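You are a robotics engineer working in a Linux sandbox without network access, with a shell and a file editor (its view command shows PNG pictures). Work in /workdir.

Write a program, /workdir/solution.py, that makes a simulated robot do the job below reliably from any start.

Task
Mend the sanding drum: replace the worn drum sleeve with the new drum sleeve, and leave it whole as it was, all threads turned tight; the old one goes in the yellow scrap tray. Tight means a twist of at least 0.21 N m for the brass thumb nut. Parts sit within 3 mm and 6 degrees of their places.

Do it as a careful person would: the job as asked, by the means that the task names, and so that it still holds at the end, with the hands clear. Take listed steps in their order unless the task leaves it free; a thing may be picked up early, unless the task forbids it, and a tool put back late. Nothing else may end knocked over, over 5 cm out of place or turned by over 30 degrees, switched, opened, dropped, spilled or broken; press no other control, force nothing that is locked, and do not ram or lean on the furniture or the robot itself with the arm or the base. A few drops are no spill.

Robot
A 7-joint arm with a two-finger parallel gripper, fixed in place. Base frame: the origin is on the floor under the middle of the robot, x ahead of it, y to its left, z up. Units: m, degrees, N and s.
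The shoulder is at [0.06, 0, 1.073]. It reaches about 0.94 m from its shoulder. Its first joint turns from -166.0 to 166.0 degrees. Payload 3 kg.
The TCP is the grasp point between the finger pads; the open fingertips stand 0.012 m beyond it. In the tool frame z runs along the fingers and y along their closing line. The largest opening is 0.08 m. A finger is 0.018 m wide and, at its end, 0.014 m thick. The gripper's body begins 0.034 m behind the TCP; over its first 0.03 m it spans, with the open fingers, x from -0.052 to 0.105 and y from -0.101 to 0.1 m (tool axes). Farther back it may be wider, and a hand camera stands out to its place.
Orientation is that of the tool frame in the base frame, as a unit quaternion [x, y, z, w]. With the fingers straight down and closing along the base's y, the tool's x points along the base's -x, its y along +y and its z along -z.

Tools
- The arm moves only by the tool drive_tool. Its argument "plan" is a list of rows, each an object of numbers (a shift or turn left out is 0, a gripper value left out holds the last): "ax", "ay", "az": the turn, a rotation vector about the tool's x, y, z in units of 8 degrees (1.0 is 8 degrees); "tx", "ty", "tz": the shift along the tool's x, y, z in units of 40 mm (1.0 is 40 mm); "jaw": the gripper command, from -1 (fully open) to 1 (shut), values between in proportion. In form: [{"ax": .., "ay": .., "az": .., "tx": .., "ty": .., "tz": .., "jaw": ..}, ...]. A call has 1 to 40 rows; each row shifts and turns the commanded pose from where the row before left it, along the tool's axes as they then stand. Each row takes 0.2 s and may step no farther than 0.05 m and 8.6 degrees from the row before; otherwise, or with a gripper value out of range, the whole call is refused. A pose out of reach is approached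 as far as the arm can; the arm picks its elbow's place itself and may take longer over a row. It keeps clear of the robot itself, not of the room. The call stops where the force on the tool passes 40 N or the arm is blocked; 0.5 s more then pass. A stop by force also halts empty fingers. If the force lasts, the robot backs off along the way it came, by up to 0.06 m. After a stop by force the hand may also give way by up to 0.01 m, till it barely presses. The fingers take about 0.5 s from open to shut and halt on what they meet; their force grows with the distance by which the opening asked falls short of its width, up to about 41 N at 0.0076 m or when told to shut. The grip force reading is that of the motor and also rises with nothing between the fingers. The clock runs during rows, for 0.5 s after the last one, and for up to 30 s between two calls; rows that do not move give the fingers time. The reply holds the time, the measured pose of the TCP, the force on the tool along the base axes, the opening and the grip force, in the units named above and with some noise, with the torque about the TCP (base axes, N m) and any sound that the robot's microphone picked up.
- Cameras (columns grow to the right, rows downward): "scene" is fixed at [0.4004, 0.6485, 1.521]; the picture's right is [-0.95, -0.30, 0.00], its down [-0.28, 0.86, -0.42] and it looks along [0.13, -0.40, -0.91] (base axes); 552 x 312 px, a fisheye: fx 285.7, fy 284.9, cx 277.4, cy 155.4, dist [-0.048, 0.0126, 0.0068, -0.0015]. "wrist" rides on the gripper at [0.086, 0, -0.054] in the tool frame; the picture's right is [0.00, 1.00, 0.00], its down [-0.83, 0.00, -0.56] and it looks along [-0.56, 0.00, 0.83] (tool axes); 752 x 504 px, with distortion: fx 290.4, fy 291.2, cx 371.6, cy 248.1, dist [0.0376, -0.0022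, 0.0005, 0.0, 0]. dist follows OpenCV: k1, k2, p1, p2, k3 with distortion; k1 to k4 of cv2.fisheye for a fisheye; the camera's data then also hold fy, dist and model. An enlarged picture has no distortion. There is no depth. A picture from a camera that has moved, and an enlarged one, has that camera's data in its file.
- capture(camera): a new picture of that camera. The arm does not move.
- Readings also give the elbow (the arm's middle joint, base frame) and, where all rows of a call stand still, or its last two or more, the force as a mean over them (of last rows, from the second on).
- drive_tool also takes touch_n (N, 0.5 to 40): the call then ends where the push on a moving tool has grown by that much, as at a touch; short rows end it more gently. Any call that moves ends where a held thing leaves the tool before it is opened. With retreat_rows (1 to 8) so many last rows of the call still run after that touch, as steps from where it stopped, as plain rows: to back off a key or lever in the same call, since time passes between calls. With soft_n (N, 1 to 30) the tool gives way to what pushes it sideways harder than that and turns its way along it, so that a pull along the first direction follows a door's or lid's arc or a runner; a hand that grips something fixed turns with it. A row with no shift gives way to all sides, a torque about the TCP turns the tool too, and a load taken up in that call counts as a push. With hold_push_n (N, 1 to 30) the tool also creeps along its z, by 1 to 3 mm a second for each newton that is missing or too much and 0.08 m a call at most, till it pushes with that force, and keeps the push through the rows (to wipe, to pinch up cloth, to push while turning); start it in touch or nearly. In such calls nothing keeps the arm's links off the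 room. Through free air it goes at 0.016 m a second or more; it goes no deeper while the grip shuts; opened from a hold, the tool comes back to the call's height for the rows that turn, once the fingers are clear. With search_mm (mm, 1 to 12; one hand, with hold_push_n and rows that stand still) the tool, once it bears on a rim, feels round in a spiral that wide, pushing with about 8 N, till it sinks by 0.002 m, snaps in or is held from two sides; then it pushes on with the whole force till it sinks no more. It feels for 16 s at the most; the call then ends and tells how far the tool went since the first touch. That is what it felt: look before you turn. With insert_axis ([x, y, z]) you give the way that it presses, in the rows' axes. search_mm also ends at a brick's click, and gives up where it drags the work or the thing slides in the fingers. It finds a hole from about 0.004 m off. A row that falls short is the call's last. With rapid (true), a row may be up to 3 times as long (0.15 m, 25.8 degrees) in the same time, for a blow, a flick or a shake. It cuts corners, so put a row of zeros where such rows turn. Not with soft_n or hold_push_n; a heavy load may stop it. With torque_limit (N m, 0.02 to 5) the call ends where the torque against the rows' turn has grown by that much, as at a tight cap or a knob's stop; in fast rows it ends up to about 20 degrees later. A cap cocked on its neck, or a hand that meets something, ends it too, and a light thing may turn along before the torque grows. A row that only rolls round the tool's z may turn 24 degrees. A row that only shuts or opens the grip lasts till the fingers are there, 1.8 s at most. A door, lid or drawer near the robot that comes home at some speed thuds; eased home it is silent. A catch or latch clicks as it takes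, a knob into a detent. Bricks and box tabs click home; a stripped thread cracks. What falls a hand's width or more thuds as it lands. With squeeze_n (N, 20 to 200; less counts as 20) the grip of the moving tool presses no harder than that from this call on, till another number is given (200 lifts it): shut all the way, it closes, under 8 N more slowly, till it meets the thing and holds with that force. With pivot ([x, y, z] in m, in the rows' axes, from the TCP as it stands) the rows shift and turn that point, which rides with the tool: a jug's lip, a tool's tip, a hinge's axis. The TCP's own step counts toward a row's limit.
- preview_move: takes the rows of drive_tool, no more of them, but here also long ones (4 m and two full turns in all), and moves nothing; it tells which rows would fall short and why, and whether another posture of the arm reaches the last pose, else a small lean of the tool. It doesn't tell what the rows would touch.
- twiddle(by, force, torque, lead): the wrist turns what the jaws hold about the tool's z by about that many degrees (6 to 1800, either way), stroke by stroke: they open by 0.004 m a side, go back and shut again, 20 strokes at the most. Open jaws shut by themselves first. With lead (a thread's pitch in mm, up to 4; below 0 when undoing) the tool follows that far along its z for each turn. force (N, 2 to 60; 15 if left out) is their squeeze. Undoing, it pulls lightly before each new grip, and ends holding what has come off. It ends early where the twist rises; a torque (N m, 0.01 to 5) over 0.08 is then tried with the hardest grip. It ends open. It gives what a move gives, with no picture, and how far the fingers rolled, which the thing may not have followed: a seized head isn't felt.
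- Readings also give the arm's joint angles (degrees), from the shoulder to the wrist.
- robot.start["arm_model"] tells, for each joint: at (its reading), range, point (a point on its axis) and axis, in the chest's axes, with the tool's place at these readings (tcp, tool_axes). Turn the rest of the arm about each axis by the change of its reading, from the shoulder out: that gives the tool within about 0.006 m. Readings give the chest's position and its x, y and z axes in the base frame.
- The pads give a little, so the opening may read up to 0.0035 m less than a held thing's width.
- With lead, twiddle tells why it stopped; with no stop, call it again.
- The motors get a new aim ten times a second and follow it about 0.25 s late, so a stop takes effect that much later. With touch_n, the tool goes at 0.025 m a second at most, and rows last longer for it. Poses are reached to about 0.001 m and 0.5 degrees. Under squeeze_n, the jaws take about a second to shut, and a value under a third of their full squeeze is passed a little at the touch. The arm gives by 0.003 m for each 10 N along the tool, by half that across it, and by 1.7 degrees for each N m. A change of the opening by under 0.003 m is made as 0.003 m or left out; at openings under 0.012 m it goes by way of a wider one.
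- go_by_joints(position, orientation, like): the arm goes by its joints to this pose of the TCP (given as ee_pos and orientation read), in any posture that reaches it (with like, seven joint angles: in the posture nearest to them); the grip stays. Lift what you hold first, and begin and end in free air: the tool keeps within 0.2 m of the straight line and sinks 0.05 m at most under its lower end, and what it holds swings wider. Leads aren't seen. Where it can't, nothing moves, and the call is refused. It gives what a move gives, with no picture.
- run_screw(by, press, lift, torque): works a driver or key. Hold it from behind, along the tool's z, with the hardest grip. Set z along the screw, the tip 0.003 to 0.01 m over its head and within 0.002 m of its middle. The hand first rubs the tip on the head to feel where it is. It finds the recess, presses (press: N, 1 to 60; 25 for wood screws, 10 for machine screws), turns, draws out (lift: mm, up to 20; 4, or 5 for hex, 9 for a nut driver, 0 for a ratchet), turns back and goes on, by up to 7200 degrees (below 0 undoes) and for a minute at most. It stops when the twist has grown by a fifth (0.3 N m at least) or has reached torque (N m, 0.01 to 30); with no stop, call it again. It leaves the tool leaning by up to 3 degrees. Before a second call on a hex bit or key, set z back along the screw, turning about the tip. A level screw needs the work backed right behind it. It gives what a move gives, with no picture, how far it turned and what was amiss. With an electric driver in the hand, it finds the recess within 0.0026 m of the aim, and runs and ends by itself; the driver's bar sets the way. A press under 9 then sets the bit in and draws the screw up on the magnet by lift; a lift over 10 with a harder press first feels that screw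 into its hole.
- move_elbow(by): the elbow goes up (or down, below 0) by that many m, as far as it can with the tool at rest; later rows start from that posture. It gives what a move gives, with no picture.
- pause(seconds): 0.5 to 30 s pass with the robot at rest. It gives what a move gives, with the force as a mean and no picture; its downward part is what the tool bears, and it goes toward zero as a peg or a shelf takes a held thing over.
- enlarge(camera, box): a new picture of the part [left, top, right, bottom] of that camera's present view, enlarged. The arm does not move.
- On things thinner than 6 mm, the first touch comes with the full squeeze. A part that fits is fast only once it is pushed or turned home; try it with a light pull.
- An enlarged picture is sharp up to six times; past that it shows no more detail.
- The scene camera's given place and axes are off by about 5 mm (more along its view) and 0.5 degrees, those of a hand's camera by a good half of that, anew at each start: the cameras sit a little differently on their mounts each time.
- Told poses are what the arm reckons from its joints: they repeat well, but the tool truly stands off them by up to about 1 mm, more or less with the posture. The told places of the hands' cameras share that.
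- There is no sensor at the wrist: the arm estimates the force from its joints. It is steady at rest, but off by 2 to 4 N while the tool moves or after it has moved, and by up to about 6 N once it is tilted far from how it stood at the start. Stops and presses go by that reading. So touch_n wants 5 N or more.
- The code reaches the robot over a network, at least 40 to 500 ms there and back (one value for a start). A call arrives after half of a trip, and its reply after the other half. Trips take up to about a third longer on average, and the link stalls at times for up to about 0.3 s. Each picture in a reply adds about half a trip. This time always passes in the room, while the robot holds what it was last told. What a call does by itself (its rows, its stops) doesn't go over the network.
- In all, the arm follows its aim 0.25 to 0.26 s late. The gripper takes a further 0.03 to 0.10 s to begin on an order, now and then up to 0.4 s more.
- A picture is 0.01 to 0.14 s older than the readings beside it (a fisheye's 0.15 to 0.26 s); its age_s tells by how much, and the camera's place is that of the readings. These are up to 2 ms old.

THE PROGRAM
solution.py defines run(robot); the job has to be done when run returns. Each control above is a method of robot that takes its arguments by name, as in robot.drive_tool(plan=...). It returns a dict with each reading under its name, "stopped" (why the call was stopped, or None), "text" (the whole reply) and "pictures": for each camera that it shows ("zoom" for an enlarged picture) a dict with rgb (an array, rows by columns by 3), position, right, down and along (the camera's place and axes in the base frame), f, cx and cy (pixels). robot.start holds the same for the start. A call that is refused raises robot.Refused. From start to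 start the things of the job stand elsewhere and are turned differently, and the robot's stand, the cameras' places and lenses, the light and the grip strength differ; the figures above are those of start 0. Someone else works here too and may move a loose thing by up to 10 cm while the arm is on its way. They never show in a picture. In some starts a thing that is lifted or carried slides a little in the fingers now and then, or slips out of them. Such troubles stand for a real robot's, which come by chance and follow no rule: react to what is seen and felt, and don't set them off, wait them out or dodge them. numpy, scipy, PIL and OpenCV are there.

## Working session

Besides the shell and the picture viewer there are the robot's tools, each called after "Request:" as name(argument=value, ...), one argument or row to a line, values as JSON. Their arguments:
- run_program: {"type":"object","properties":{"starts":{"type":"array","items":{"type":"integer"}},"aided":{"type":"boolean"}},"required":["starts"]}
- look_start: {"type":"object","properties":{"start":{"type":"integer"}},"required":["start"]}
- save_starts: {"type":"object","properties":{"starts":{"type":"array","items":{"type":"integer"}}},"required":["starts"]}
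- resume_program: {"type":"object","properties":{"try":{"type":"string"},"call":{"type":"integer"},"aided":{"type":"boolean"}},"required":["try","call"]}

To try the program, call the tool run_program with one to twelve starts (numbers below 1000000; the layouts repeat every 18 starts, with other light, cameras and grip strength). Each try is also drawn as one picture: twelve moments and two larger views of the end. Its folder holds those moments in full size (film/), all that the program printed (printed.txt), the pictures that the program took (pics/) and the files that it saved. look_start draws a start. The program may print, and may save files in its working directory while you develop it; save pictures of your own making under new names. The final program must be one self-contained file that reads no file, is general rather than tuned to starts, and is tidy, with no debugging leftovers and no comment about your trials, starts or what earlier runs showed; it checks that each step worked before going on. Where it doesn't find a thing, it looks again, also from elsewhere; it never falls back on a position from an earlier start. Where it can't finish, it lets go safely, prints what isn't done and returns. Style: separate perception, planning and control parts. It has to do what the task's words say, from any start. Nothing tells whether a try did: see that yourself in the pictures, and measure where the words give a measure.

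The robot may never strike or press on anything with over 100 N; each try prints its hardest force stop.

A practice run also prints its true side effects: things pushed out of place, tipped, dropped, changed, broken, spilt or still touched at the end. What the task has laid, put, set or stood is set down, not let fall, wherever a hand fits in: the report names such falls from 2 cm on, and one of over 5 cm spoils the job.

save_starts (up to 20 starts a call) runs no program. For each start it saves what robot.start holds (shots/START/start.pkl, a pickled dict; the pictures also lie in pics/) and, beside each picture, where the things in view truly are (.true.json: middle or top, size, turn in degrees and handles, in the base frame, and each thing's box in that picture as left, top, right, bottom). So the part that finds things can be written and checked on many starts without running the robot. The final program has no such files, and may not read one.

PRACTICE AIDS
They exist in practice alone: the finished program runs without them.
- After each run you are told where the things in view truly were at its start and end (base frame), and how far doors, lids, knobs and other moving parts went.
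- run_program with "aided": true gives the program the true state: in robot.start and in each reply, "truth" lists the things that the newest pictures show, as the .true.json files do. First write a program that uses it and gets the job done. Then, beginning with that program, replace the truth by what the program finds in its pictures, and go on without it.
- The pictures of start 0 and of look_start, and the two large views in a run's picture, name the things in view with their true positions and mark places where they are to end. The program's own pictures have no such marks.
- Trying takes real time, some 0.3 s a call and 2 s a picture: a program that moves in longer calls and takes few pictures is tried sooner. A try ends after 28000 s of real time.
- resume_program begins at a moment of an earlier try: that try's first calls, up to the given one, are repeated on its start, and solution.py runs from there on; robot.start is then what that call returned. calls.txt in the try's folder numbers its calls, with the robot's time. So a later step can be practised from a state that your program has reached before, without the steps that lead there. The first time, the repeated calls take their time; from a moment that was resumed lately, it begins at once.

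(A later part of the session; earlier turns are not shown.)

View /workdir/work/m.png

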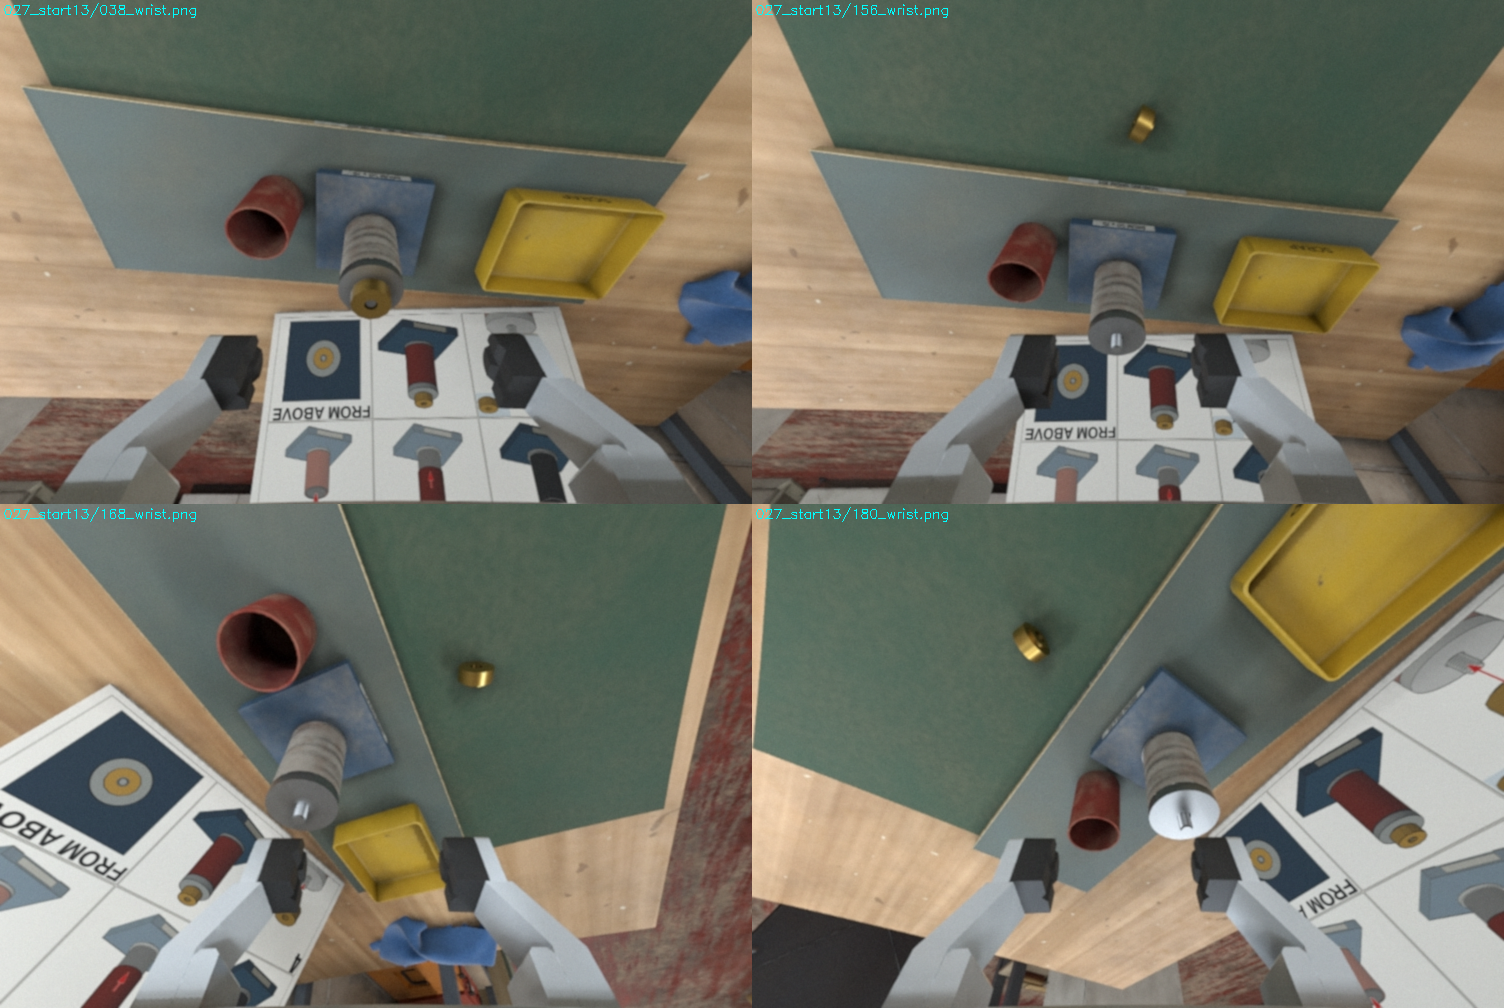

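```bash
cd /workdir && ls && ls dev && ls runs 2>/dev/null | tail -20; wc -l dev/main.py
```

```text
dev
pics
runs
shots
solution.py
start0
work
a.py
build.sh
cal1.py
cal2.py
cal3.py
cal4.py
cal5.py
drift.py
drift2.py
drop.py
e1.py
e10.py
e2.py
e3.py
e4.py
e5.py
e6.py
e7.py
e8.py
e9.py
lib0.py
lib1.py
main.py
main_v1.py
main_v24.py
mont.py
off.py
sl.sh
t1.py
t2.py
t_col.py
t_det.py
t_det2.py
t_det3.py
t_detect.py
t_dims.py
t_dims2.py
t_nut.py
t_nut2.py
t_off.py
t_reg.py
t_sl.py
t_way.py
vis.py
wrap.py
x1.py
x2.py
x3.py
023_start13
023_start14
023_start16
023_start2
023_start8
024_start21
024_start29
024_start32
024_start34
025_start29
026_start11
026_start14
026_start2
026_start8
027_start11
027_start13
027_start14
027_start2
027_start7
027_start8
1812 dev/main.py
```

```bash
cd /workdir && sed -n 1,480p dev/main.py
```

```text
"""Replace the sleeve of a sanding drum.

The nut and the washer come off and are parked, the worn sleeve goes in the scrap
tray, and the new sleeve, the washer and the nut go back on; the nut is turned tight.

Sections: models, perception, planning, control, and the skills and the job built on them.
Lengths are in m, angles in degrees, forces in N and torques in N m.
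"""
from contextlib import suppress
from dataclasses import dataclass, replace
from itertools import chain

import cv2
import numpy as np
from scipy.ndimage import gaussian_filter1d
from scipy.optimize import least_squares
from scipy.spatial.transform import Rotation as Rot


class Trouble(Exception):
    """A step did not work; it may be tried again."""


class Missing(Trouble):
    """A thing was looked for from everywhere, in vain."""


# ======================================================================== models

UP = np.array([0.0, 0.0, 1.0])


def wrap(angle, period=360.0):
    return (angle + period / 2) % period - period / 2


def direction(yaw):
    return np.array([np.cos(np.radians(yaw)), np.sin(np.radians(yaw)), 0.0])


def bearing(vector):
    return float(np.degrees(np.arctan2(vector[1], vector[0])))


def angle_between(a, b):
    return float(np.degrees(np.arctan2(np.linalg.norm(np.cross(a, b)), a @ b)))


def apart(a, b):
    """Horizontal distance of two points."""
    return float(np.linalg.norm(a[:2] - b[:2]))


@dataclass(frozen=True)
class Pose:
    p: np.ndarray
    R: Rot

    def __mul__(self, other):
        return Pose(self.apply(other.p), self.R * other.R)

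    def inv(self):
        return Pose(-self.R.inv().apply(self.p), self.R.inv())

    def apply(self, points):
        return points @ self.R.as_matrix().T + self.p

    def local(self, points):
        return (points - self.p) @ self.R.as_matrix()

    def shifted(self, shift):
        return Pose(self.p + shift, self.R)

    def at_height(self, z):
        return self.shifted((z - self.p[2]) * UP)

    def turned(self, angle):
        """Turned on the spot about the vertical."""
        return Pose(self.p, Rot.from_euler('z', angle, degrees=True) * self.R)

    def swung(self, turn, about):
        """Turned by a rotation about a point, both in the base frame."""
        return Pose(about + turn.apply(self.p - about), turn * self.R)

    def nudged(self, change):
        """Changed by a shift and a rotation vector (radians) about the pose's own axes."""
        return Pose(self.p + change[:3], self.R * Rot.from_rotvec(change[3:]))

    @property
    def axis(self):
        return self.R.apply(UP)

    @property
    def yaw(self):
        return bearing(self.R.apply([0.0, 1.0, 0.0])) - 90.0

    @property
    def tilt(self):
        return angle_between(self.axis, UP)


def upright(position, yaw=0.0):
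    return Pose(np.array(position, float), Rot.from_euler('z', yaw, degrees=True))


def shortest_turn(start, goal):
    return Rot.align_vectors([goal], [start])[0]


@dataclass(frozen=True)
class Prism:
    """A round, many-sided or rectangular section of a thing, along the thing's z."""
    radius: float          # to the flats, if it has any
    low: float
    high: float
    bore: float = 0.0
    sides: int = 0         # 0 is round
    stretch: float = 1.0   # length along x over width along y
    foot: bool = True      # whether its lower edge shows

    def raised(self, by):
        return replace(self, low=self.low + by, high=self.high + by)


@dataclass(frozen=True)
class Part:
    """A loose part; its origin is the middle of its underside."""
    name: str
    shape: tuple           # prisms, its main body first
    seat: float            # height of its place on the drum, over the drum's underside
    hold: float            # height of the TCP over its underside when it is gripped
    squeeze: float
    leans: tuple           # how far the hand may lean either way while it stands the part on the bench
    redness: tuple = (-99, 99)
    yellowness: tuple = (-99, 99)
    give: float = 0.0      # how far its wall yields to a finger

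    @property
    def body(self):
        return self.shape[0]

    @property
    def height(self):
        return self.body.high

    @property
    def width(self):
        return 2 * self.body.radius

    @property
    def tall(self):
        return self.height > self.width

    @property
    def reversible(self):
        return len(self.shape) == 1

    @property
    def squeezed_shape(self):
        """Its shape with fingers pressing along its y."""
        body = self.body
        oval = (body.radius + self.give) / (body.radius - self.give)
        return (replace(body, radius=body.radius - self.give, bore=body.bore - self.give, stretch=oval),) + self.shape[1:]

    def middle(self, pose):
        return pose.apply(self.height / 2 * UP)

    def lowest(self, pose):
        upward = abs(pose.axis[2])
        return self.middle(pose)[2] - self.height / 2 * upward - self.body.radius * np.sqrt(max(1 - upward ** 2, 0))

    def highest(self, pose):
        return 2 * self.middle(pose)[2] - self.lowest(pose)

    def flipped(self, pose):
        """Turned over, with its main body in the same place."""
        return pose * Pose((self.body.low + self.body.high) * UP, Rot.from_euler('y', 180, degrees=True))

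    def resting(self, spot, turn):
        """Its pose when it is turned so and rests on the ground at a spot."""
        pose = Pose(np.zeros(3), turn)
        return pose.shifted(spot - np.append(self.middle(pose)[:2], self.lowest(pose)))

    def stood_up(self, pose):
        return pose.swung(shortest_turn(pose.axis, UP), self.middle(pose))


HARD, GENTLE = 200, 20
NUT_HEAD = Prism(0.01593, 0.0032, 0.016, bore=0.00525, sides=12)
NUT_COLLAR = Prism(0.011, 0.0, 0.0032, bore=0.00525)
SLEEVE = Prism(0.0271, 0.0, 0.074, bore=0.0251)
NUT = Part('nut', (NUT_HEAD, NUT_COLLAR), 0.115, 0.0145, HARD, (-50, 32), yellowness=(18, 99))
WASHER = Part('washer', (Prism(0.02742, 0.0, 0.009, bore=0.0055),), 0.106, 0.0135, HARD, (-50, 32), redness=(-12, 10), yellowness=(-9, 30))
WORN = Part('worn sleeve', (SLEEVE,), 0.031, 0.069, GENTLE, (-50, 50), redness=(-6, 12), yellowness=(-6, 26))
NEW = Part('new sleeve', (SLEEVE,), 0.031, 0.069, GENTLE, (-50, 50), redness=(13, 99), give=0.0003)

BASE = Prism(0.060, 0.0, 0.016, sides=4, foot=False)
FLANGE = Prism(0.0275, 0.027, 0.031, foot=False)
CORE = Prism(0.0245, 0.031, 0.1035)
SPINDLE = Prism(0.0048, 0.1055, 0.1275)
DRUM = (BASE, FLANGE, CORE, SPINDLE)
CAP = (WASHER.body.raised(WASHER.seat), replace(NUT_HEAD.raised(NUT.seat), foot=False))
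WHOLE_DRUM = (BASE, SLEEVE.raised(WORN.seat)) + CAP
SPINDLE_TOP = 0.129
THREAD_START = 0.124       # where the nut rests before it has taken the thread
PITCH = 0.0015

TRAY = Prism(0.060, 0.0, 0.035, sides=4, stretch=1.25, foot=False)
TRAY_FLOOR = 0.004
BENCH = Prism(2.0, -0.05, 0.0, sides=4)
BOARD = Prism(0.10, 0.0, 0.017, sides=4, stretch=3.1)
LEAFLET = (Prism(0.20, 0.0, 0.08, sides=4, stretch=2), Prism(0.12, 0.0, 0.20, sides=4, stretch=3))
LEAFLET_BEHIND = 0.37      # from the middle of the board to that of the room which the leaflet takes up

FINGERTIP = 0.012          # beyond the TCP
FINGER_HALF = 0.009
WIDE_OPEN = 0.08


class Scene:
    """What is known of where things are."""

    def __init__(self):
        self.drum = None
        self.home = None       # where the drum is to stay
        self.board = None      # on the bench, its y pointing away from the robot
        self.tray = None
        self.where = {}        # poses of the parts that are neither held nor lost
        self.last_seen = {}
        self.held = None
        self.grasp = None      # the held part's pose in the tool frame

    def over_drum(self, height):
        return self.drum.p + height * UP

    def seat(self, part):
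        return self.drum.shifted(part.seat * UP)

    def on_spindle(self, part):
        pose = self.where.get(part)
        return pose is not None and apart(part.middle(pose), self.drum.p) < 0.008 and pose.tilt < 20

    def in_tray(self, part):
        if part not in self.where:
            return False
        middle = self.tray.local(part.middle(self.where[part]))
        return bool((np.abs(middle) < [TRAY.radius * TRAY.stretch - 0.02, TRAY.radius - 0.02, 0.048]).all())

    def things(self, but=None):
        """(shape, pose) of the parts that stand about or sit on the drum."""
        return [(part.shape, pose) for part, pose in self.where.items() if part is not but]

    def obstacles(self, but=None):
        leaflet = self.board * upright([0, LEAFLET_BEHIND, 0])
        fixed = [(DRUM, self.drum), ((BENCH, BOARD), self.board), (LEAFLET, leaflet)]
        return self.things(but) + fixed + ([((TRAY,), self.tray)] if self.tray else [])

    def cover(self, view, but=None):
        """What may hide something in a picture: the other parts, and, if it is a part, the drum."""
        in_hand = [(self.held.shape, view.tool * self.grasp)] if self.held else []
        return self.things(but) + in_hand + ([((CORE,), self.drum)] if but else [])

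    def places(self, part):
        """Spots where a loose part might rest: on the drum, the board and the bench."""
        spots = [self.over_drum(z) for z in np.arange(part.seat, SPINDLE_TOP + 0.01, 0.018)]
        for x in np.arange(-0.45, 0.451, 0.05):
            for y in np.arange(-0.45, 0.201, 0.05):
                on_board = abs(x) < BOARD.radius * BOARD.stretch and abs(y) < BOARD.radius + 0.001
                spots.append(self.board.apply(np.array([x, y, BOARD.high * on_board])))
        return np.array(spots)

    def plausible(self, part, pose, slack=0.005):
        """Whether something would bear the part at this pose, and nothing else is there."""
        middle, lowest = part.middle(pose), part.lowest(pose) - self.drum.p[2]
        off_axis = apart(middle, self.drum.p)
        if off_axis < 0.03:
            return part.seat - slack < lowest < SPINDLE_TOP + slack
        taken = any(np.linalg.norm(other.middle(p) - middle) < 0.02 for other, p in self.where.items())
        return not taken and -BOARD.high - slack < lowest < (BASE.high if off_axis < 0.1 else TRAY_FLOOR) + slack

    def move_drum(self, pose, keep=None):
        """Note a new pose of the drum, and move the parts on it along."""
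        for part in [part for part in self.where if self.on_spindle(part) and part is not keep]:
            self.where[part] = pose * self.drum.inv() * self.where[part]
        if apart(pose.p, self.drum.p) > 0.015:
            self.home = pose.p
        self.drum = pose

    def lose(self, part):
        if part in self.where:
            self.last_seen[part] = self.where.pop(part).p


# ==================================================================== perception

@dataclass(frozen=True)
class Rig:
    """How the told pose of the hand camera relates to the tool and to the camera itself."""
    told_in_tool: Pose
    camera_in_tool: Pose
    offset: np.ndarray     # of the told pose, in the base frame

    def tool(self, told):
        return told.shifted(-self.offset) * self.told_in_tool.inv()

    def camera(self, tool):
        return tool * self.camera_in_tool


class View:
    """A picture of the hand camera, with the camera's corrected pose."""

    def __init__(self, picture, rig, opening):
        self.rgb = picture['rgb']
        smooth = cv2.GaussianBlur(self.rgb.astype(np.float32) / 255, (0, 0), 0.8)
        self.lab = cv2.cvtColor(smooth, cv2.COLOR_RGB2Lab)
        self.f = np.array([picture['f'], picture.get('fy', picture['f'])], float)
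        self.centre = np.array([picture['cx'], picture['cy']], float)
        self.dist = np.array(picture.get('dist', np.zeros(5)), float)
        self.told = told_camera(picture)
        self.tool = rig.tool(self.told)
        self.camera = rig.camera(self.tool)
        self.opening = opening
        self.fields = {}

    def project(self, points, camera=None):
        q = (camera or self.camera).local(points)
        xy = q[..., :2] / np.maximum(q[..., 2:], 1e-3)
        r2 = np.minimum((xy ** 2).sum(-1, keepdims=True), 4.0)
        return xy * (1 + r2 * (self.dist[0] + r2 * self.dist[1])) * self.f + self.centre

    def on_level(self, pixels, z):
        """Where the pixels' rays meet the height z; None if one of them does not."""
        seen = (pixels - self.centre) / self.f
        xy = seen
        for _ in range(4):
            r2 = (xy ** 2).sum(-1, keepdims=True)
            xy = seen / (1 + r2 * (self.dist[0] + r2 * self.dist[1]))
        rays = self.camera.R.apply(np.column_stack([xy, np.ones(len(xy))]))
        if rays[:, 2].max() > -0.15:
            return None
        return self.camera.p + rays * ((z - self.camera.p[2]) / rays[:, 2:])

    def shows(self, points):
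        """Which points lie in the picture and not behind a finger."""
        px = self.project(points)
        shown = ((px > 3) & (px < np.array(self.rgb.shape[1::-1]) - 4)).all(-1)
        eye, local = self.tool.local(self.camera.p), self.tool.local(points)
        for x in (0.010, 0.0, -0.010):
            along = (x - eye[0]) / np.minimum(local[..., :1] - eye[0], -1e-6)
            q = eye + along * (local - eye)
            out = np.abs(q[..., 1]) - self.opening / 2
            finger = (q[..., 2] < FINGERTIP + 0.001) & (out > 0) & (out < 0.016 - 1.2 * np.minimum(q[..., 2], 0))
            shown &= ~(finger & (along[..., 0] < 1))
        return shown

    def edge_field(self, blur):
        """Edge directions as doubled angles, weighted so that all clear edges count alike."""
        blur = round(max(blur, 0.5), 1)
        if blur not in self.fields:
            self.fields[blur] = cv2.GaussianBlur(edge_directions(self.lab), (0, 0), blur)
        return self.fields[blur]


def told_camera(picture):
    axes = np.column_stack([picture['right'], picture['down'], picture['along']])
    return Pose(np.array(picture['position'], float), Rot.from_matrix(axes))


def sample(image, pixels):
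    pixels = pixels.astype(np.float32)
    return cv2.remap(image, pixels[..., 0], pixels[..., 1], cv2.INTER_LINEAR, borderMode=cv2.BORDER_REPLICATE)


def edge_directions(lab):
    lab = cv2.GaussianBlur(lab, (0, 0), 0.7)
    gx, gy = cv2.Sobel(lab, -1, 1, 0, scale=0.125), cv2.Sobel(lab, -1, 0, 1, scale=0.125)
    xx, xy, yy = (gx * gx).sum(2), (gx * gy).sum(2), (gy * gy).sum(2)
    return np.dstack([xx - yy, 2 * xy]) / (xx + yy + 1.0)[..., None]


def doubled(normals):
    return np.column_stack([normals[:, 0] ** 2 - normals[:, 1] ** 2, 2 * normals[:, 0] * normals[:, 1]])


def rim(radius, z, sides=0, stretch=1.0):
    """Points on a level outline, with their tangents."""
    count = int(np.clip(radius / 0.00035, 24, 84))
    each = count // sides if sides else 1
    angles = np.repeat(np.linspace(0, 2 * np.pi, sides or count, endpoint=False), each)
    out = np.column_stack([np.cos(angles), np.sin(angles), 0 * angles])
    tangents = np.cross(UP, out)
    points = out * radius
    if sides:
        points += tangents * np.tile(np.linspace(-0.8, 0.8, each), sides)[:, None] * radius * np.tan(np.pi / sides)
    return points * [stretch, 1, 1] + z * UP, tangents


def prism_edges(prism, eye):
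    """The edges of a prism that face an eye in the prism's own frame."""
    edges = []
    for z, faces_eye, shown in ((prism.high, eye[2] > prism.high, True), (prism.low, eye[2] < prism.low, prism.foot)):
        points, tangents = rim(prism.radius, z, prism.sides, prism.stretch)
        front = ((eye - points) * np.cross(tangents, UP)).sum(1) > 0.1 * np.linalg.norm(eye - points, axis=1)
        if faces_eye and prism.bore:
            edges.append(rim(prism.bore, z, 0, prism.stretch))
        if shown:
            edges.append((points[front | faces_eye], tangents[front | faces_eye]))
    if prism.sides != 4 and np.hypot(*eye[:2]) > 1.2 * prism.radius:
        count = prism.sides or 120
        angles = (np.arange(count) + 0.5) * 2 * np.pi / count
        corners = np.column_stack([np.cos(angles) * prism.stretch, np.sin(angles), 0 * angles])
        corners *= prism.radius / np.cos(np.pi / count)
        aside = np.cross(eye, corners)[:, 2] / ((eye - corners)[:, :2] @ eye[:2])
        heights = np.linspace(prism.low, prism.high, int((prism.high - prism.low) / 0.003) + 3)[1:-1, None]
        for flank in corners[[aside.argmin(), aside.argmax()]]:
            edges.append((flank + heights * UP, np.tile(UP, (len(heights), 1))))
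    return np.vstack([e[0] for e in edges]), np.vstack([e[1] for e in edges])


def hidden_by(prism, points, eye, margin):
    """Which points the prism, taken as round and solid, hides from the eye."""
    sight = eye - points
    rise = np.where(np.abs(sight[:, 2]) < 1e-6, 1e-6, sight[:, 2])
    first, last = np.sort([(prism.low + 3e-4 - points[:, 2]) / rise, (prism.high - 3e-4 - points[:, 2]) / rise], axis=0)
    first, last = np.maximum(first, 0), np.minimum(last, 1)
    nearest = -(points[:, :2] * sight[:, :2]).sum(1) / np.maximum((sight[:, :2] ** 2).sum(1), 1e-12)
    closest = points[:, :2] + np.clip(nearest, first, last)[:, None] * sight[:, :2]
    return (first < last) & (np.linalg.norm(closest, axis=1) < prism.radius + margin)


def in_sight(view, points, cover):
    """Which points the picture shows. cover: (shape, pose) pairs of what may hide them."""
    seen = view.shows(points)
    for shape, pose in cover:
        for prism in shape:
            seen &= ~hidden_by(prism, pose.local(points), pose.local(view.camera.p), 1e-3)
    return seen


def outline(view, shape, pose, cover=()):
    """Visible edge points and tangents of a shape, in its own frame."""
    eye = pose.local(view.camera.p)
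    all_points, all_tangents = [], []
    for prism in shape:
        points, tangents = prism_edges(prism, eye)
        seen = in_sight(view, pose.apply(points), cover)
        for other in shape:
            if other is not prism:
                seen &= ~hidden_by(other, points, eye, 3e-4)
        all_points.append(points[seen])
        all_tangents.append(tangents[seen])
    return np.vstack(all_points), np.vstack(all_tangents)


def in_picture(view, pose, points, tangents):
    """Pixels, and normals in the picture, of edge points."""
    px = view.project(pose.apply(points))
    along = view.project(pose.apply(points + 1e-4 * tangents)) - px
    along /= np.maximum(np.linalg.norm(along, axis=1, keepdims=True), 1e-9)
    return px, along[:, ::-1] * [1, -1]


def nearest_edges(view, px, normals, reach):
    """For each pixel the best edge along its normal: its offset and its strength."""
    steps = np.arange(-reach - 3, reach + 3.01, 0.5)
    lines = px[:, None] + steps[:, None] * normals[:, None]
    along = (normals[:, ::-1] * [1, -1])[:, None]
    profile = np.mean([sample(view.lab, lines + k * along) for k in range(-2, 3)], axis=0)
    slope = 2 * np.linalg.norm(gaussian_filter1d(profile, 1.2, axis=1, order=1), axis=2)
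    before, here, after, steps = slope[:, :-2], slope[:, 1:-1], slope[:, 2:], steps[1:-1]
    peak = (here >= before) & (here > after) & (np.abs(steps) <= reach)
    merit = peak * np.sqrt(here) * np.exp(-(steps / reach) ** 2)
    best = (np.arange(len(px)), merit.argmax(1))
    bend = np.minimum(before[best] - 2 * here[best] + after[best], -1e-9)
    found = peak[best]
    return found * (steps[best[1]] + 0.25 * (before[best] - after[best]) / bend), found * here[best]


def by_length(px):
```

```bash
cd /workdir && sed -n 480,960p dev/main.py
```

```text
def by_length(px):
    """Weights that sum to 1, by which edge points that crowd together in a picture count as one."""
    _, cell, count = np.unique((px // 4) @ [1, 4096], return_inverse=True, return_counts=True)
    return 1 / (count[cell] * len(count))


def support(view, pose, points, tangents):
    """The share of some edge points that the picture bears out: about 0 by chance, 1 at best."""
    px, normals = in_picture(view, pose, points, tangents)
    allowed = max(1.3, 0.0003 * view.f[0] / np.linalg.norm(pose.apply(points.mean(0)) - view.camera.p))
    offset, strength = nearest_edges(view, px, normals, np.ceil(2 * allowed))
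    aligned = (sample(view.edge_field(0.5), (px + offset[:, None] * normals)[None])[0] * doubled(normals)).sum(1)
    return float(by_length(px) @ ((strength > 0.5) & (np.abs(offset) < allowed) & (aligned > 0.15)))


def agreement(view, shape, pose, cover=()):
    """How well the picture bears out the shape at this pose."""
    points, tangents = outline(view, shape, pose, cover)
    return support(view, pose, points, tangents) if len(points) >= 30 else 0.0


def sweep(view, shape, pose, span, rise=0.0, cover=()):
    """The best of all shifts of a shape within span sideways and rise up or down, and its score."""
    points, tangents = outline(view, shape, pose, cover)
    if len(points) < 30:
        return pose, 0.0
    shares = np.cumsum(by_length(view.project(pose.apply(points))))
    pick = np.searchsorted(shares, np.linspace(0.005, 0.995, 100))
    px, normals = in_picture(view, pose, points[pick], tangents[pick])
    world = pose.apply(points[pick])
    ray = world.mean(0) - view.camera.p
    pixel = np.linalg.norm(ray) / view.f[0]
    step = max(2.5 * pixel, span / 20)
    size = np.linalg.norm(px - px.mean(0), axis=1).mean()
    levels = int(np.ceil(rise * size * pixel / (step * max(abs(ray[2]), 0.02))))
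    side = np.arange(-np.ceil(span / step), np.ceil(span / step) + 1) * step
    grid = np.stack(np.meshgrid(side, side, [0.0]), -1).reshape(-1, 3)
    field, wanted = view.edge_field(0.6 * step / pixel), doubled(normals) / len(pick)
    best_score, best_shift = -np.inf, None
    for dz in np.linspace(-rise, rise, 2 * levels + 1):
        shifts = grid + ray * dz / min(ray[2], -0.02)
        scores = (sample(field, view.project(world + shifts[:, None])) * wanted).sum((1, 2))
        if scores.max() > best_score:
            best_score, best_shift = scores.max(), shifts[scores.argmax()]
    return pose.shifted(best_shift), best_score


LEVEL, SHIFT, TILT, SPIN = (0, 1), (0, 1, 2), (3, 4), (5,)


def refine(view, shape, pose, free, cover=(), reaches=(8, 5, 3, 2, 2)):
    """Pull the shape's outline onto the picture's edges, changing only the free coordinates."""
    spread = np.eye(6)[:, list(free)] * np.array([0.001] * 3 + [0.03] * 3)[:, None]
    for reach in reaches:
        points, tangents = outline(view, shape, pose, cover)
        if len(points) < 30:
            break
        px, normals = in_picture(view, pose, points, tangents)
        offset, strength = nearest_edges(view, px, normals, reach)
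        weight = np.clip(strength / 3, 0, 1)

        def misfit(x):
            moved = view.project(pose.nudged(spread @ x).apply(points)) - px
            return np.append(((moved * normals).sum(1) - offset) * weight, 0.1 * x)

        solved = least_squares(misfit, np.zeros(len(free)), loss='cauchy', f_scale=reach / 4, max_nfev=10)
        pose = pose.nudged(spread @ solved.x)
    return pose


def fit(view, shape, guesses, free, span, rise=0.0, cover=(), least=0.6):
    """The shape's pose near one of the guesses, or None if the picture does not show it there."""
    best_score, best = least, None
    for guess in guesses:
        pose = refine(view, shape, sweep(view, shape, guess, span, rise, cover)[0], free, cover)
        score = agreement(view, shape, pose, cover)
        if score > best_score:
            best_score, best = score, pose
        if score > 0.88:
            break
    return best


def fit_drum(view, guess, cover):
    return fit(view, DRUM, [guess.turned(angle) for angle in (0, 5, -5, 11, -11)], LEVEL + SPIN, 0.006, 0, cover, least=0.5)


def has_colour(view, part, pose, cover=()):
    """Whether the wall and the end that face the camera have the part's colour."""
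    body, eye = part.body, pose.local(view.camera.p)
    wall = np.vstack([rim(body.radius, z)[0] for z in np.linspace(body.low, body.high, 5)[1:-1]])
    wall = wall[((eye - wall) * wall)[:, :2].sum(1) > 0.2 * body.radius * np.linalg.norm(eye - wall, axis=1)]
    end = rim((body.radius + body.bore) / 2, part.height * (eye[2] > 0))[0]
    points = pose.apply(np.vstack([wall, end]))
    points = points[in_sight(view, points, cover)]
    if not len(points):
        return False
    _, red, yellow = np.percentile(sample(view.lab, view.project(points)[None])[0], 60, axis=0)
    return part.redness[0] < red < part.redness[1] and part.yellowness[0] < yellow < part.yellowness[1]


def right_way_up(view, part, pose, cover=()):
    """The pose, or the same turned over: the outline is nearly the same, but the hole's mouth is elsewhere."""
    def evidence(way):
        mouth = rim(part.body.bore, part.height * (way.local(view.camera.p)[2] > 0))
        return support(view, way, *mouth) + agreement(view, part.shape, way, cover)

    other = part.flipped(pose)
    return other if evidence(other) > evidence(pose) + 0.3 else pose


def fit_part(view, part, guess, span, rise, cover=(), tips=None, held=False):
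    """A part near its expected pose, or None. With tips it may be tipped, and these angles are tried too."""
    shape = part.squeezed_shape if held else part.shape
    free = SHIFT + (SPIN if part.body.sides else ()) + (() if tips is None else TILT)
    guesses = [guess] + ([guess.nudged(np.radians([0, 0, 0, 0, 0, 15]))] if part.body.sides else [])
    for tip in tips or ():
        for axis in np.vstack([np.eye(3)[:2], -np.eye(3)[:2]]):
            guesses.append(guess.swung(Rot.from_rotvec(guess.R.apply(axis) * tip, degrees=True), part.middle(guess)))
    pose = fit(view, shape, guesses, free, span, rise, cover)
    if pose is None or not has_colour(view, part, pose, cover):
        return None
    return pose if part.reversible else right_way_up(view, part, pose, cover)


def recognise(views, part, guess, covers):
    """The pose of a part that lies anyhow near a guess, if close pictures from two sides agree on it."""
    poses = [guess]
    for view, cover in zip(views, covers):
        poses.append(fit_part(view, part, poses[-1], 0.012, 0.012, cover, tips=(15, 35)))
        if poses[-1] is None:
            return None
    first, second = poses[1:]
    crossing = abs(wrap(angle_between(first.axis, second.axis), 180))
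    if np.linalg.norm(part.middle(first) - part.middle(second)) > 0.005 or crossing > 10:
        return None
    return part.flipped(second) if part.reversible and second.tilt > 90 else second


def likeness(view, part, pose, cover):
    """The agreement of a part's outline with a picture, counting for less where much of it is hidden."""
    whole = len(prism_edges(part.body, pose.local(view.camera.p))[0])
    shown = len(outline(view, part.shape, pose, cover)[0]) / whole
    return agreement(view, part.shape, pose, cover) * min(0.4 + shown, 1)


def best_matches(view, part, guesses, cover):
    """(likeness, pose) of the best matches of a part near any of many guesses, the best first."""
    tried, found = [], []
    for guess, score in sorted((sweep(view, part.shape, g, 0.027, 0, cover) for g in guesses), key=lambda s: -s[1]):
        if len(tried) > 10 + len(guesses) / 100 or score < 0.12:
            break
        if all(np.linalg.norm(guess.p - t) > 0.01 for t in tried) and has_colour(view, part, guess, cover):
            tried.append(guess.p)
            pose = fit_part(view, part, guess, 0.004, 0.012, cover, tips=())
            if pose is not None:
                found.append((likeness(view, part, pose, cover), pose))
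    found.sort(key=lambda match: -match[0])
    middles = [part.middle(pose) for _, pose in found]
    return [match for k, match in enumerate(found) if all(apart(middles[k], m) > 0.01 for m in middles[:k])]


def detect_part(view, part, places, cover=()):
    """Poses at which a wide picture seems to show a part: standing, lying, leaning, and last the doubtful."""
    places = places[view.shows(places) & (np.linalg.norm(places - view.camera.p, axis=1) < 0.65)]
    step, doubtful = 0.72 / max(part.width, part.height), []
    for tilt, yaws in ((0, [0]), (90, np.arange(0, 180, step)), (65, np.arange(0, 360, step))):
        turns = [Rot.from_euler('yz', [tilt, yaw], degrees=True) for yaw in yaws]
        for score, pose in best_matches(view, part, [part.resting(p, turn) for p in places for turn in turns], cover):
            if score > 0.72:
                yield pose
            else:
                doubtful.append((score, pose))
    yield from [pose for _, pose in sorted(doubtful, key=lambda match: -match[0])[:2]]


def blobs(channel, thresholds):
    """Convex outlines of the patches in which a colour channel passes each of the thresholds."""
    for threshold in thresholds:
        mask = cv2.morphologyEx((channel > threshold).astype(np.uint8), cv2.MORPH_OPEN, np.ones((3, 3), np.uint8))
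        for contour in cv2.findContours(mask, cv2.RETR_EXTERNAL, cv2.CHAIN_APPROX_SIMPLE)[0]:
            if cv2.contourArea(contour) > 400:
                yield cv2.convexHull(contour)[:, 0].astype(float)


def rectangle_on_level(view, hull, z):
    """Middle, length, width, yaw and filled share of a patch taken to lie at the height z."""
    points = view.on_level(hull, z)
    if points is None:
        return None
    flat = points[:, :2].astype(np.float32)
    middle, (length, width), yaw = cv2.minAreaRect(flat)
    if width > length:
        length, width, yaw = width, length, yaw + 90
    return np.append(middle, z), length, width, yaw, cv2.contourArea(flat) / max(length * width, 1e-9)


def detect_drum(view):
    """The assembled drum, found by its blue square base, whose size gives its distance."""
    guesses = []
    for hull in blobs(-view.lab[..., 2], range(20, -9, -4)):
        found = rectangle_on_level(view, hull, view.camera.p[2] - 0.3)
        if found is None or found[1] > 1.35 * found[2] or found[4] < 0.8:
            continue
        middle, _, width, yaw, _ = found
        top = view.camera.p + (middle - view.camera.p) * 2 * BASE.radius / width
        known = any(np.linalg.norm(g.p + BASE.high * UP - top) < 0.012 for g in guesses)
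        if 0.15 < np.linalg.norm(top - view.camera.p) < 0.9 and not known:
            guesses.append(upright(top - BASE.high * UP, yaw))
    return fit(view, WHOLE_DRUM, guesses, SHIFT + SPIN, 0.02, 0.03)


def detect_base(view, before, cover=()):
    """The drum's base, within a hand's width of where it stood before."""
    guesses = []
    for hull in blobs(-view.lab[..., 2], range(20, -9, -4)):
        found = rectangle_on_level(view, hull, before.p[2] + BASE.high)
        if found is not None and 0.1 < found[2] and found[1] < 0.16 and apart(found[0], before.p) < 0.14:
            guesses.append(upright(found[0] - BASE.high * UP, before.yaw + wrap(found[3] - before.yaw, 90)))
    return fit(view, (BASE,), [before] + guesses, LEVEL + SPIN, 0.02, 0, cover)


def detect_tray(view, level, cover=(), before=None):
    """The yellow tray, standing at about the height level."""
    guesses = []
    for hull in blobs(view.lab[..., 2] - view.lab[..., 1], range(46, 21, -6)):
        found = rectangle_on_level(view, hull, level + TRAY.high)
        if found is not None and 0.125 < found[1] < 0.2 and 0.1 < found[2] < 0.165 and found[4] > 0.8:
            if not any(apart(g.p, found[0]) < 0.005 for g in guesses):
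                guesses.append(upright(found[0] - TRAY.high * UP, found[3]))
    return fit(view, (TRAY,), guesses + ([before] if before else []), LEVEL + SPIN, 0.02, 0, cover, least=0.55)


def clutter(view, spot, radius=0.045):
    """How much of the ground round a spot is edges, or is not shown."""
    side = np.arange(-radius, radius, 0.002)
    points = np.stack(np.meshgrid(side + spot[0], side + spot[1], [spot[2]]), -1)[:, :, 0]
    busy = np.linalg.norm(edge_directions(sample(view.lab, view.project(points))), axis=2) > 0.7
    return float(np.mean(busy) + 0.1 * np.mean(~view.shows(points)))


def solve_rig(rig, sightings, height):
    """The camera's errors, from sightings of one point whose height is known.

    Each sighting is the tool's pose, the told pose of the camera, and the point in the camera's frame.
    Gives the corrected rig, the point, and the worst sideways misfit.
    """
    def candidate(x):
        told_in_tool = rig.told_in_tool.shifted(x[:3])
        return Rig(told_in_tool, told_in_tool * Pose(x[3:6], Rot.from_rotvec(x[6:9])), np.append(x[9:11], 0))

    def errors(x):
        new, point = candidate(x), np.append(x[11:], height)
        return np.array([[new.camera(new.tool(told)).apply(seen) - point, new.tool(told).p - tool.p]
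                         for tool, told, seen in sightings])

    def misfit(x):
        return np.concatenate([(errors(x) / [2e-4, 2e-4, 5e-4]).ravel(), x[3:6] / 0.004, x[6:9] / 0.006])

    first = np.mean([told.apply(seen) for _, told, seen in sightings], axis=0)
    x = least_squares(misfit, np.append(np.zeros(11), first[:2]), x_scale=1e-3).x
    return candidate(x), np.append(x[11:], height), np.abs(errors(x)[..., :2]).max()


class Eye:
    """Takes pictures with the hand camera."""

    def __init__(self, robot, arm):
        self.robot, self.arm = robot, arm
        picture = robot.start['pictures']['wrist']
        told_in_tool = arm.pose.inv() * told_camera(picture)
        self.rig = Rig(told_in_tool, told_in_tool, np.zeros(3))
        self.first = self.view(picture)

    def view(self, picture):
        return View(picture, self.rig, self.arm.opening)

    def wide(self):
        return self.view(self.robot.capture(camera='wrist')['pictures']['wrist'])

    def close(self, things, margin=0.012):
        """An enlarged picture of some (shape, pose) pairs."""
        points = np.vstack([pose.apply(rim(prism.radius + margin, z, prism.sides, prism.stretch)[0])
                            for shape, pose in things for prism in shape for z in (prism.low, prism.high)])
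        px = self.first.project(points, self.rig.camera(self.arm.pose))
        size = np.array(self.first.rgb.shape[1::-1])
        half = np.clip((px.max(0) - px.min(0)) / 2, size / 7, size / 2)
        middle = np.clip((px.max(0) + px.min(0)) / 2, half, size - half)
        box = [int(v) for v in np.append(middle - half, middle + half)]
        return self.view(self.robot.enlarge(camera='wrist', box=box)['pictures']['zoom'])


# ====================================================================== planning

def hand(position, yaw, lean=0.0):
    """A tool pose with the fingers down. The camera looks towards yaw, and the fingers lean that way."""
    turn = Rot.from_euler('z', yaw, degrees=True) * Rot.from_euler('y', 180 - lean, degrees=True)
    return Pose(np.array(position, float), turn)


def lean_of(tool):
    return float(np.degrees(np.arctan2(tool.axis @ direction(tool.yaw), -tool.axis[2])))


def opening_for(part):
    return part.width + 0.016


def hand_points(opening):
    """Points on the fingers, under the gripper's body and the camera, and on the hand's flanks (tool frame)."""
    across = np.linspace(-0.052, 0.105, 17)
    under = np.interp(across, [-0.052, -0.03, 0.03, 0.105], [-0.041, -0.030, -0.030, -0.052])
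    points = [(x, y, z) for x, z in zip(across, under) for y in np.linspace(-0.1, 0.1, 21)]
    points += [(x, y, z) for x in across[[0, -1]] for y in np.linspace(-0.1, 0.1, 21) for z in np.linspace(-0.11, -0.05, 7)]
    points += [(x, y, z) for x in (-0.06, 0.06) for y in np.linspace(-0.06, 0.06, 7) for z in np.linspace(-0.25, -0.12, 10)]
    for side in (-1, 1):
        for x in (-FINGER_HALF, FINGER_HALF):
            points += [(x, side * (opening / 2 + y), FINGERTIP) for y in (0.0, 0.007, 0.014)]
            points += [(x, side * (opening / 2 + 0.018 + 0.04 * k), -0.006 - 0.028 * k) for k in np.linspace(0, 1, 6)]
    return np.array(points)


def intrusion(points, obstacles, margin=0.006):
    """How deep points that come down from above get into (shape, pose) obstacles and a margin beside them."""
    depth = 0.0
    for shape, pose in obstacles:
        local = pose.local(points)
        for prism in shape:
            if prism.sides == 4:
                beside = (np.abs(local[:, :2]) - [prism.radius * prism.stretch, prism.radius]).max(1)
            else:
                beside = np.linalg.norm(local[:, :2], axis=1) - prism.radius
            past = local[:, 2] - prism.high
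            if pose.tilt > 45:
                past = np.maximum(past, prism.low - local[:, 2]) - margin
            depth += max(-np.maximum(beside - margin, past).min(), 0.0)
    return depth


class Reach:
    """What the arm can reach without being stretched straight, folded up or wrung at the wrist."""
    STRETCHED, FOLDED = 0.692, 0.26
    UPPER_ARM, FOREARM, WRIST_OFFSET, HAND = 0.327, 0.393, 0.088, 0.207
    BACK_BEND = 15
    TURNS = (-100, 190)

    def __init__(self, start):
        self.shoulder = np.array(start['chest position']) + start['arm_model']['point'][1]

    def facing(self, point):
        return bearing(point - self.shoulder)

    def turn(self, tool):
        """How far the wrist is turned from looking straight out."""
        middle = np.mean(self.TURNS)
        return wrap(tool.yaw - self.facing(tool.p) - middle) + middle

    def wrist(self, tool):
        flange = tool.p - self.HAND * tool.axis
        inward = np.cross(tool.axis, np.cross(self.shoulder - flange, tool.axis))
        return flange + self.WRIST_OFFSET * inward / np.linalg.norm(inward)

    def excess(self, tool):
        """How much too far from the shoulder a pose is; below 0, how much too near."""
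        wrist = self.wrist(tool)
        return max(np.linalg.norm(wrist - self.shoulder) - self.STRETCHED, 0) + min(apart(wrist, self.shoulder) - self.FOLDED, 0)

    def overbent(self, tool):
        """By how many degrees the wrist would have to bend back too far, with the elbow up."""
        to_wrist = self.wrist(tool) - self.shoulder
        span = np.linalg.norm(to_wrist)
        cosine = (self.FOREARM ** 2 + span ** 2 - self.UPPER_ARM ** 2) / (2 * self.FOREARM * span)
        forearm = angle_between(UP, to_wrist) + np.degrees(np.arccos(min(cosine, 1)))
        fingers = np.degrees(np.arctan2(tool.axis @ direction(self.facing(tool.p)), tool.axis[2])) % 360
        return max(forearm - fingers - self.BACK_BEND, 0)

    def within(self, tool):
        """The pose itself, or the same shifted towards or away from the shoulder till it can be reached."""
        for _ in range(100):
            tool = tool.shifted(-0.005 * np.sign(self.excess(tool)) * direction(self.facing(tool.p)))
        return tool

    def swing(self, tool, elbow):
        """How far the elbow is out to the side."""
        return abs((elbow - self.shoulder) @ direction(self.facing(self.wrist(tool)) + 90))


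class Planner:
    """Chooses hand poses and routes from what is known of the scene."""

    def __init__(self, scene, start):
        self.scene = scene
        self.reach = Reach(start)

    def safe_height(self, *tools):
        """The height of the TCP at which the hand, turned like these poses, passes over everything."""
        scene = self.scene
        hanging = [-tool.R.apply(hand_points(0))[:, 2].min() for tool in tools]
        if scene.held:
            hanging += [tool.p[2] - scene.held.lowest(tool * scene.grasp) for tool in tools]
        return scene.drum.p[2] + SPINDLE_TOP + 0.028 + max(hanging)

    def route(self, start, goal):
        """Waypoints up and across, ending straight over the goal."""
        if apart(start.p, goal.p) < 0.02 and (start.R.inv() * goal.R).magnitude() < 0.25:
            height = max(start.p[2], goal.p[2])
            return [start.at_height(height), goal.at_height(height)]
        height = self.safe_height(start, goal)
        start, goal = start.at_height(max(height, start.p[2])), goal.at_height(max(height, goal.p[2]))
        reach = self.reach
        turn = reach.turn(goal) - reach.turn(start) + reach.facing(goal.p) - reach.facing(start.p)
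        between = [hand(start.p + k * (goal.p - start.p), start.yaw + k * turn, (1 - k) * lean_of(start) + k * lean_of(goal))
                   for k in np.linspace(0, 1, int(abs(turn) / 60) + 2)[1:-1]]
        return [reach.within(pose) for pose in [start] + between + [goal]]

    def awkwardness(self, tool, points, obstacles, best_turn=0):
        """The cost of a hand pose: out of reach, in something's way, or turned and leaning far."""
        reach = self.reach
        turn = reach.turn(tool)
        lifted = tool.at_height(self.scene.drum.p[2] + SPINDLE_TOP + 0.1)
        short = max(abs(reach.excess(tool)), abs(reach.excess(lifted)))
        wrung = abs(turn - np.clip(turn, *reach.TURNS)) + reach.overbent(tool)
        unusual = abs(turn - best_turn) / 30 + abs(lean_of(tool)) / 5
        return unusual + 2 * wrung + 2000 * (short + intrusion(tool.apply(points), obstacles))

    def grip_on(self, part, yaw, lean):
        """The hand pose that grips a part across its axis from about yaw, and the part's pose in it."""
        pose = self.scene.where[part]
        if 6 < pose.tilt < 174:
            yaw += wrap(bearing(pose.axis) - yaw, 180)
        if part.reversible and pose.axis @ hand(pose.p, yaw, lean).axis > 0:
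            pose = part.flipped(pose)
        point = pose.apply(part.hold * UP) if part.tall or pose.tilt < 45 else part.middle(pose)
        dip = FINGERTIP * np.cos(np.radians(lean)) + FINGER_HALF * abs(np.sin(np.radians(lean)))
        tool = hand(np.append(point[:2], max(point[2], part.lowest(pose) + dip + 0.0015)), yaw, lean)
        grasp = tool.inv() * pose
        if not part.body.sides:
            across = np.cross(grasp.axis, np.cross([0, 1, 0], grasp.axis))
            grasp = Pose(grasp.p, Rot.align_vectors([grasp.axis, across], [UP, [0, 1, 0]])[0])
        return tool, grasp

    def grips(self, part, least_lean=0):
        """(yaw, lean) of the ways to grip a part, the best first. Those that can stand it up are preferred."""
        scene = self.scene
        pose = scene.where[part]
        ahead = self.reach.facing(pose.p)
        if scene.on_spindle(part) and pose.tilt < 6:
            return [(ahead + turn, least_lean) for turn in (0, 30, -30)]
        yaws = bearing(pose.axis) + np.array([0, 180]) if 6 < pose.tilt < 174 else ahead + np.arange(-90, 181, 15)
        points, obstacles = hand_points(opening_for(part)), scene.obstacles(part)

        def cost(choice):
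            tool, grasp = self.grip_on(part, *choice)
            needed = upright_lean(grasp)
            wanting = max(least_lean - needed, 0) if least_lean and pose.tilt < 6 else 0
            return self.awkwardness(tool, points, obstacles) + 0.3 * abs(needed - np.clip(needed, *part.leans)) + wanting

        return sorted(((yaw, lean) for yaw in yaws for lean in range(-60, 51, 5)), key=cost)

    def carrying(self, spot, yaw, lean=None):
        """The tool pose that rests the held part at a spot: upright, or else with the hand at this lean."""
        part, grasp = self.scene.held, self.scene.grasp
        turn = hand(spot, yaw, upright_lean(grasp) if lean is None else lean).R
        if lean is None:
            turn = shortest_turn(turn.apply(grasp.axis), UP) * turn
        return part.resting(spot, turn * grasp.R) * grasp.inv()

    def parking(self, overview):
        """(spot, yaw) of the ways to put the held part on the bench in front of the board, the best first.

        One that cannot be stood up yet is laid crosswise, where the hand has room to lean over either end.
        """
        scene = self.scene
        spots = [scene.board.apply(np.array([x, y, 0])) for y in (-0.18, -0.21, -0.24) for x in np.arange(-0.18, 0.181, 0.03)]
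        points, obstacles = hand_points(opening_for(scene.held)), scene.obstacles()
        lean = resting_lean(scene.held, scene.grasp)
        best_turn = 90 * (abs(lean - upright_lean(scene.grasp)) > 45)

        def spot_cost(spot):
            crowding = sum(max(0.13 - apart(spot, pose.p), 0) for pose in scene.where.values())
            return 150 * clutter(overview, spot) + 300 * crowding + 30 * apart(spot, scene.drum.p)
```

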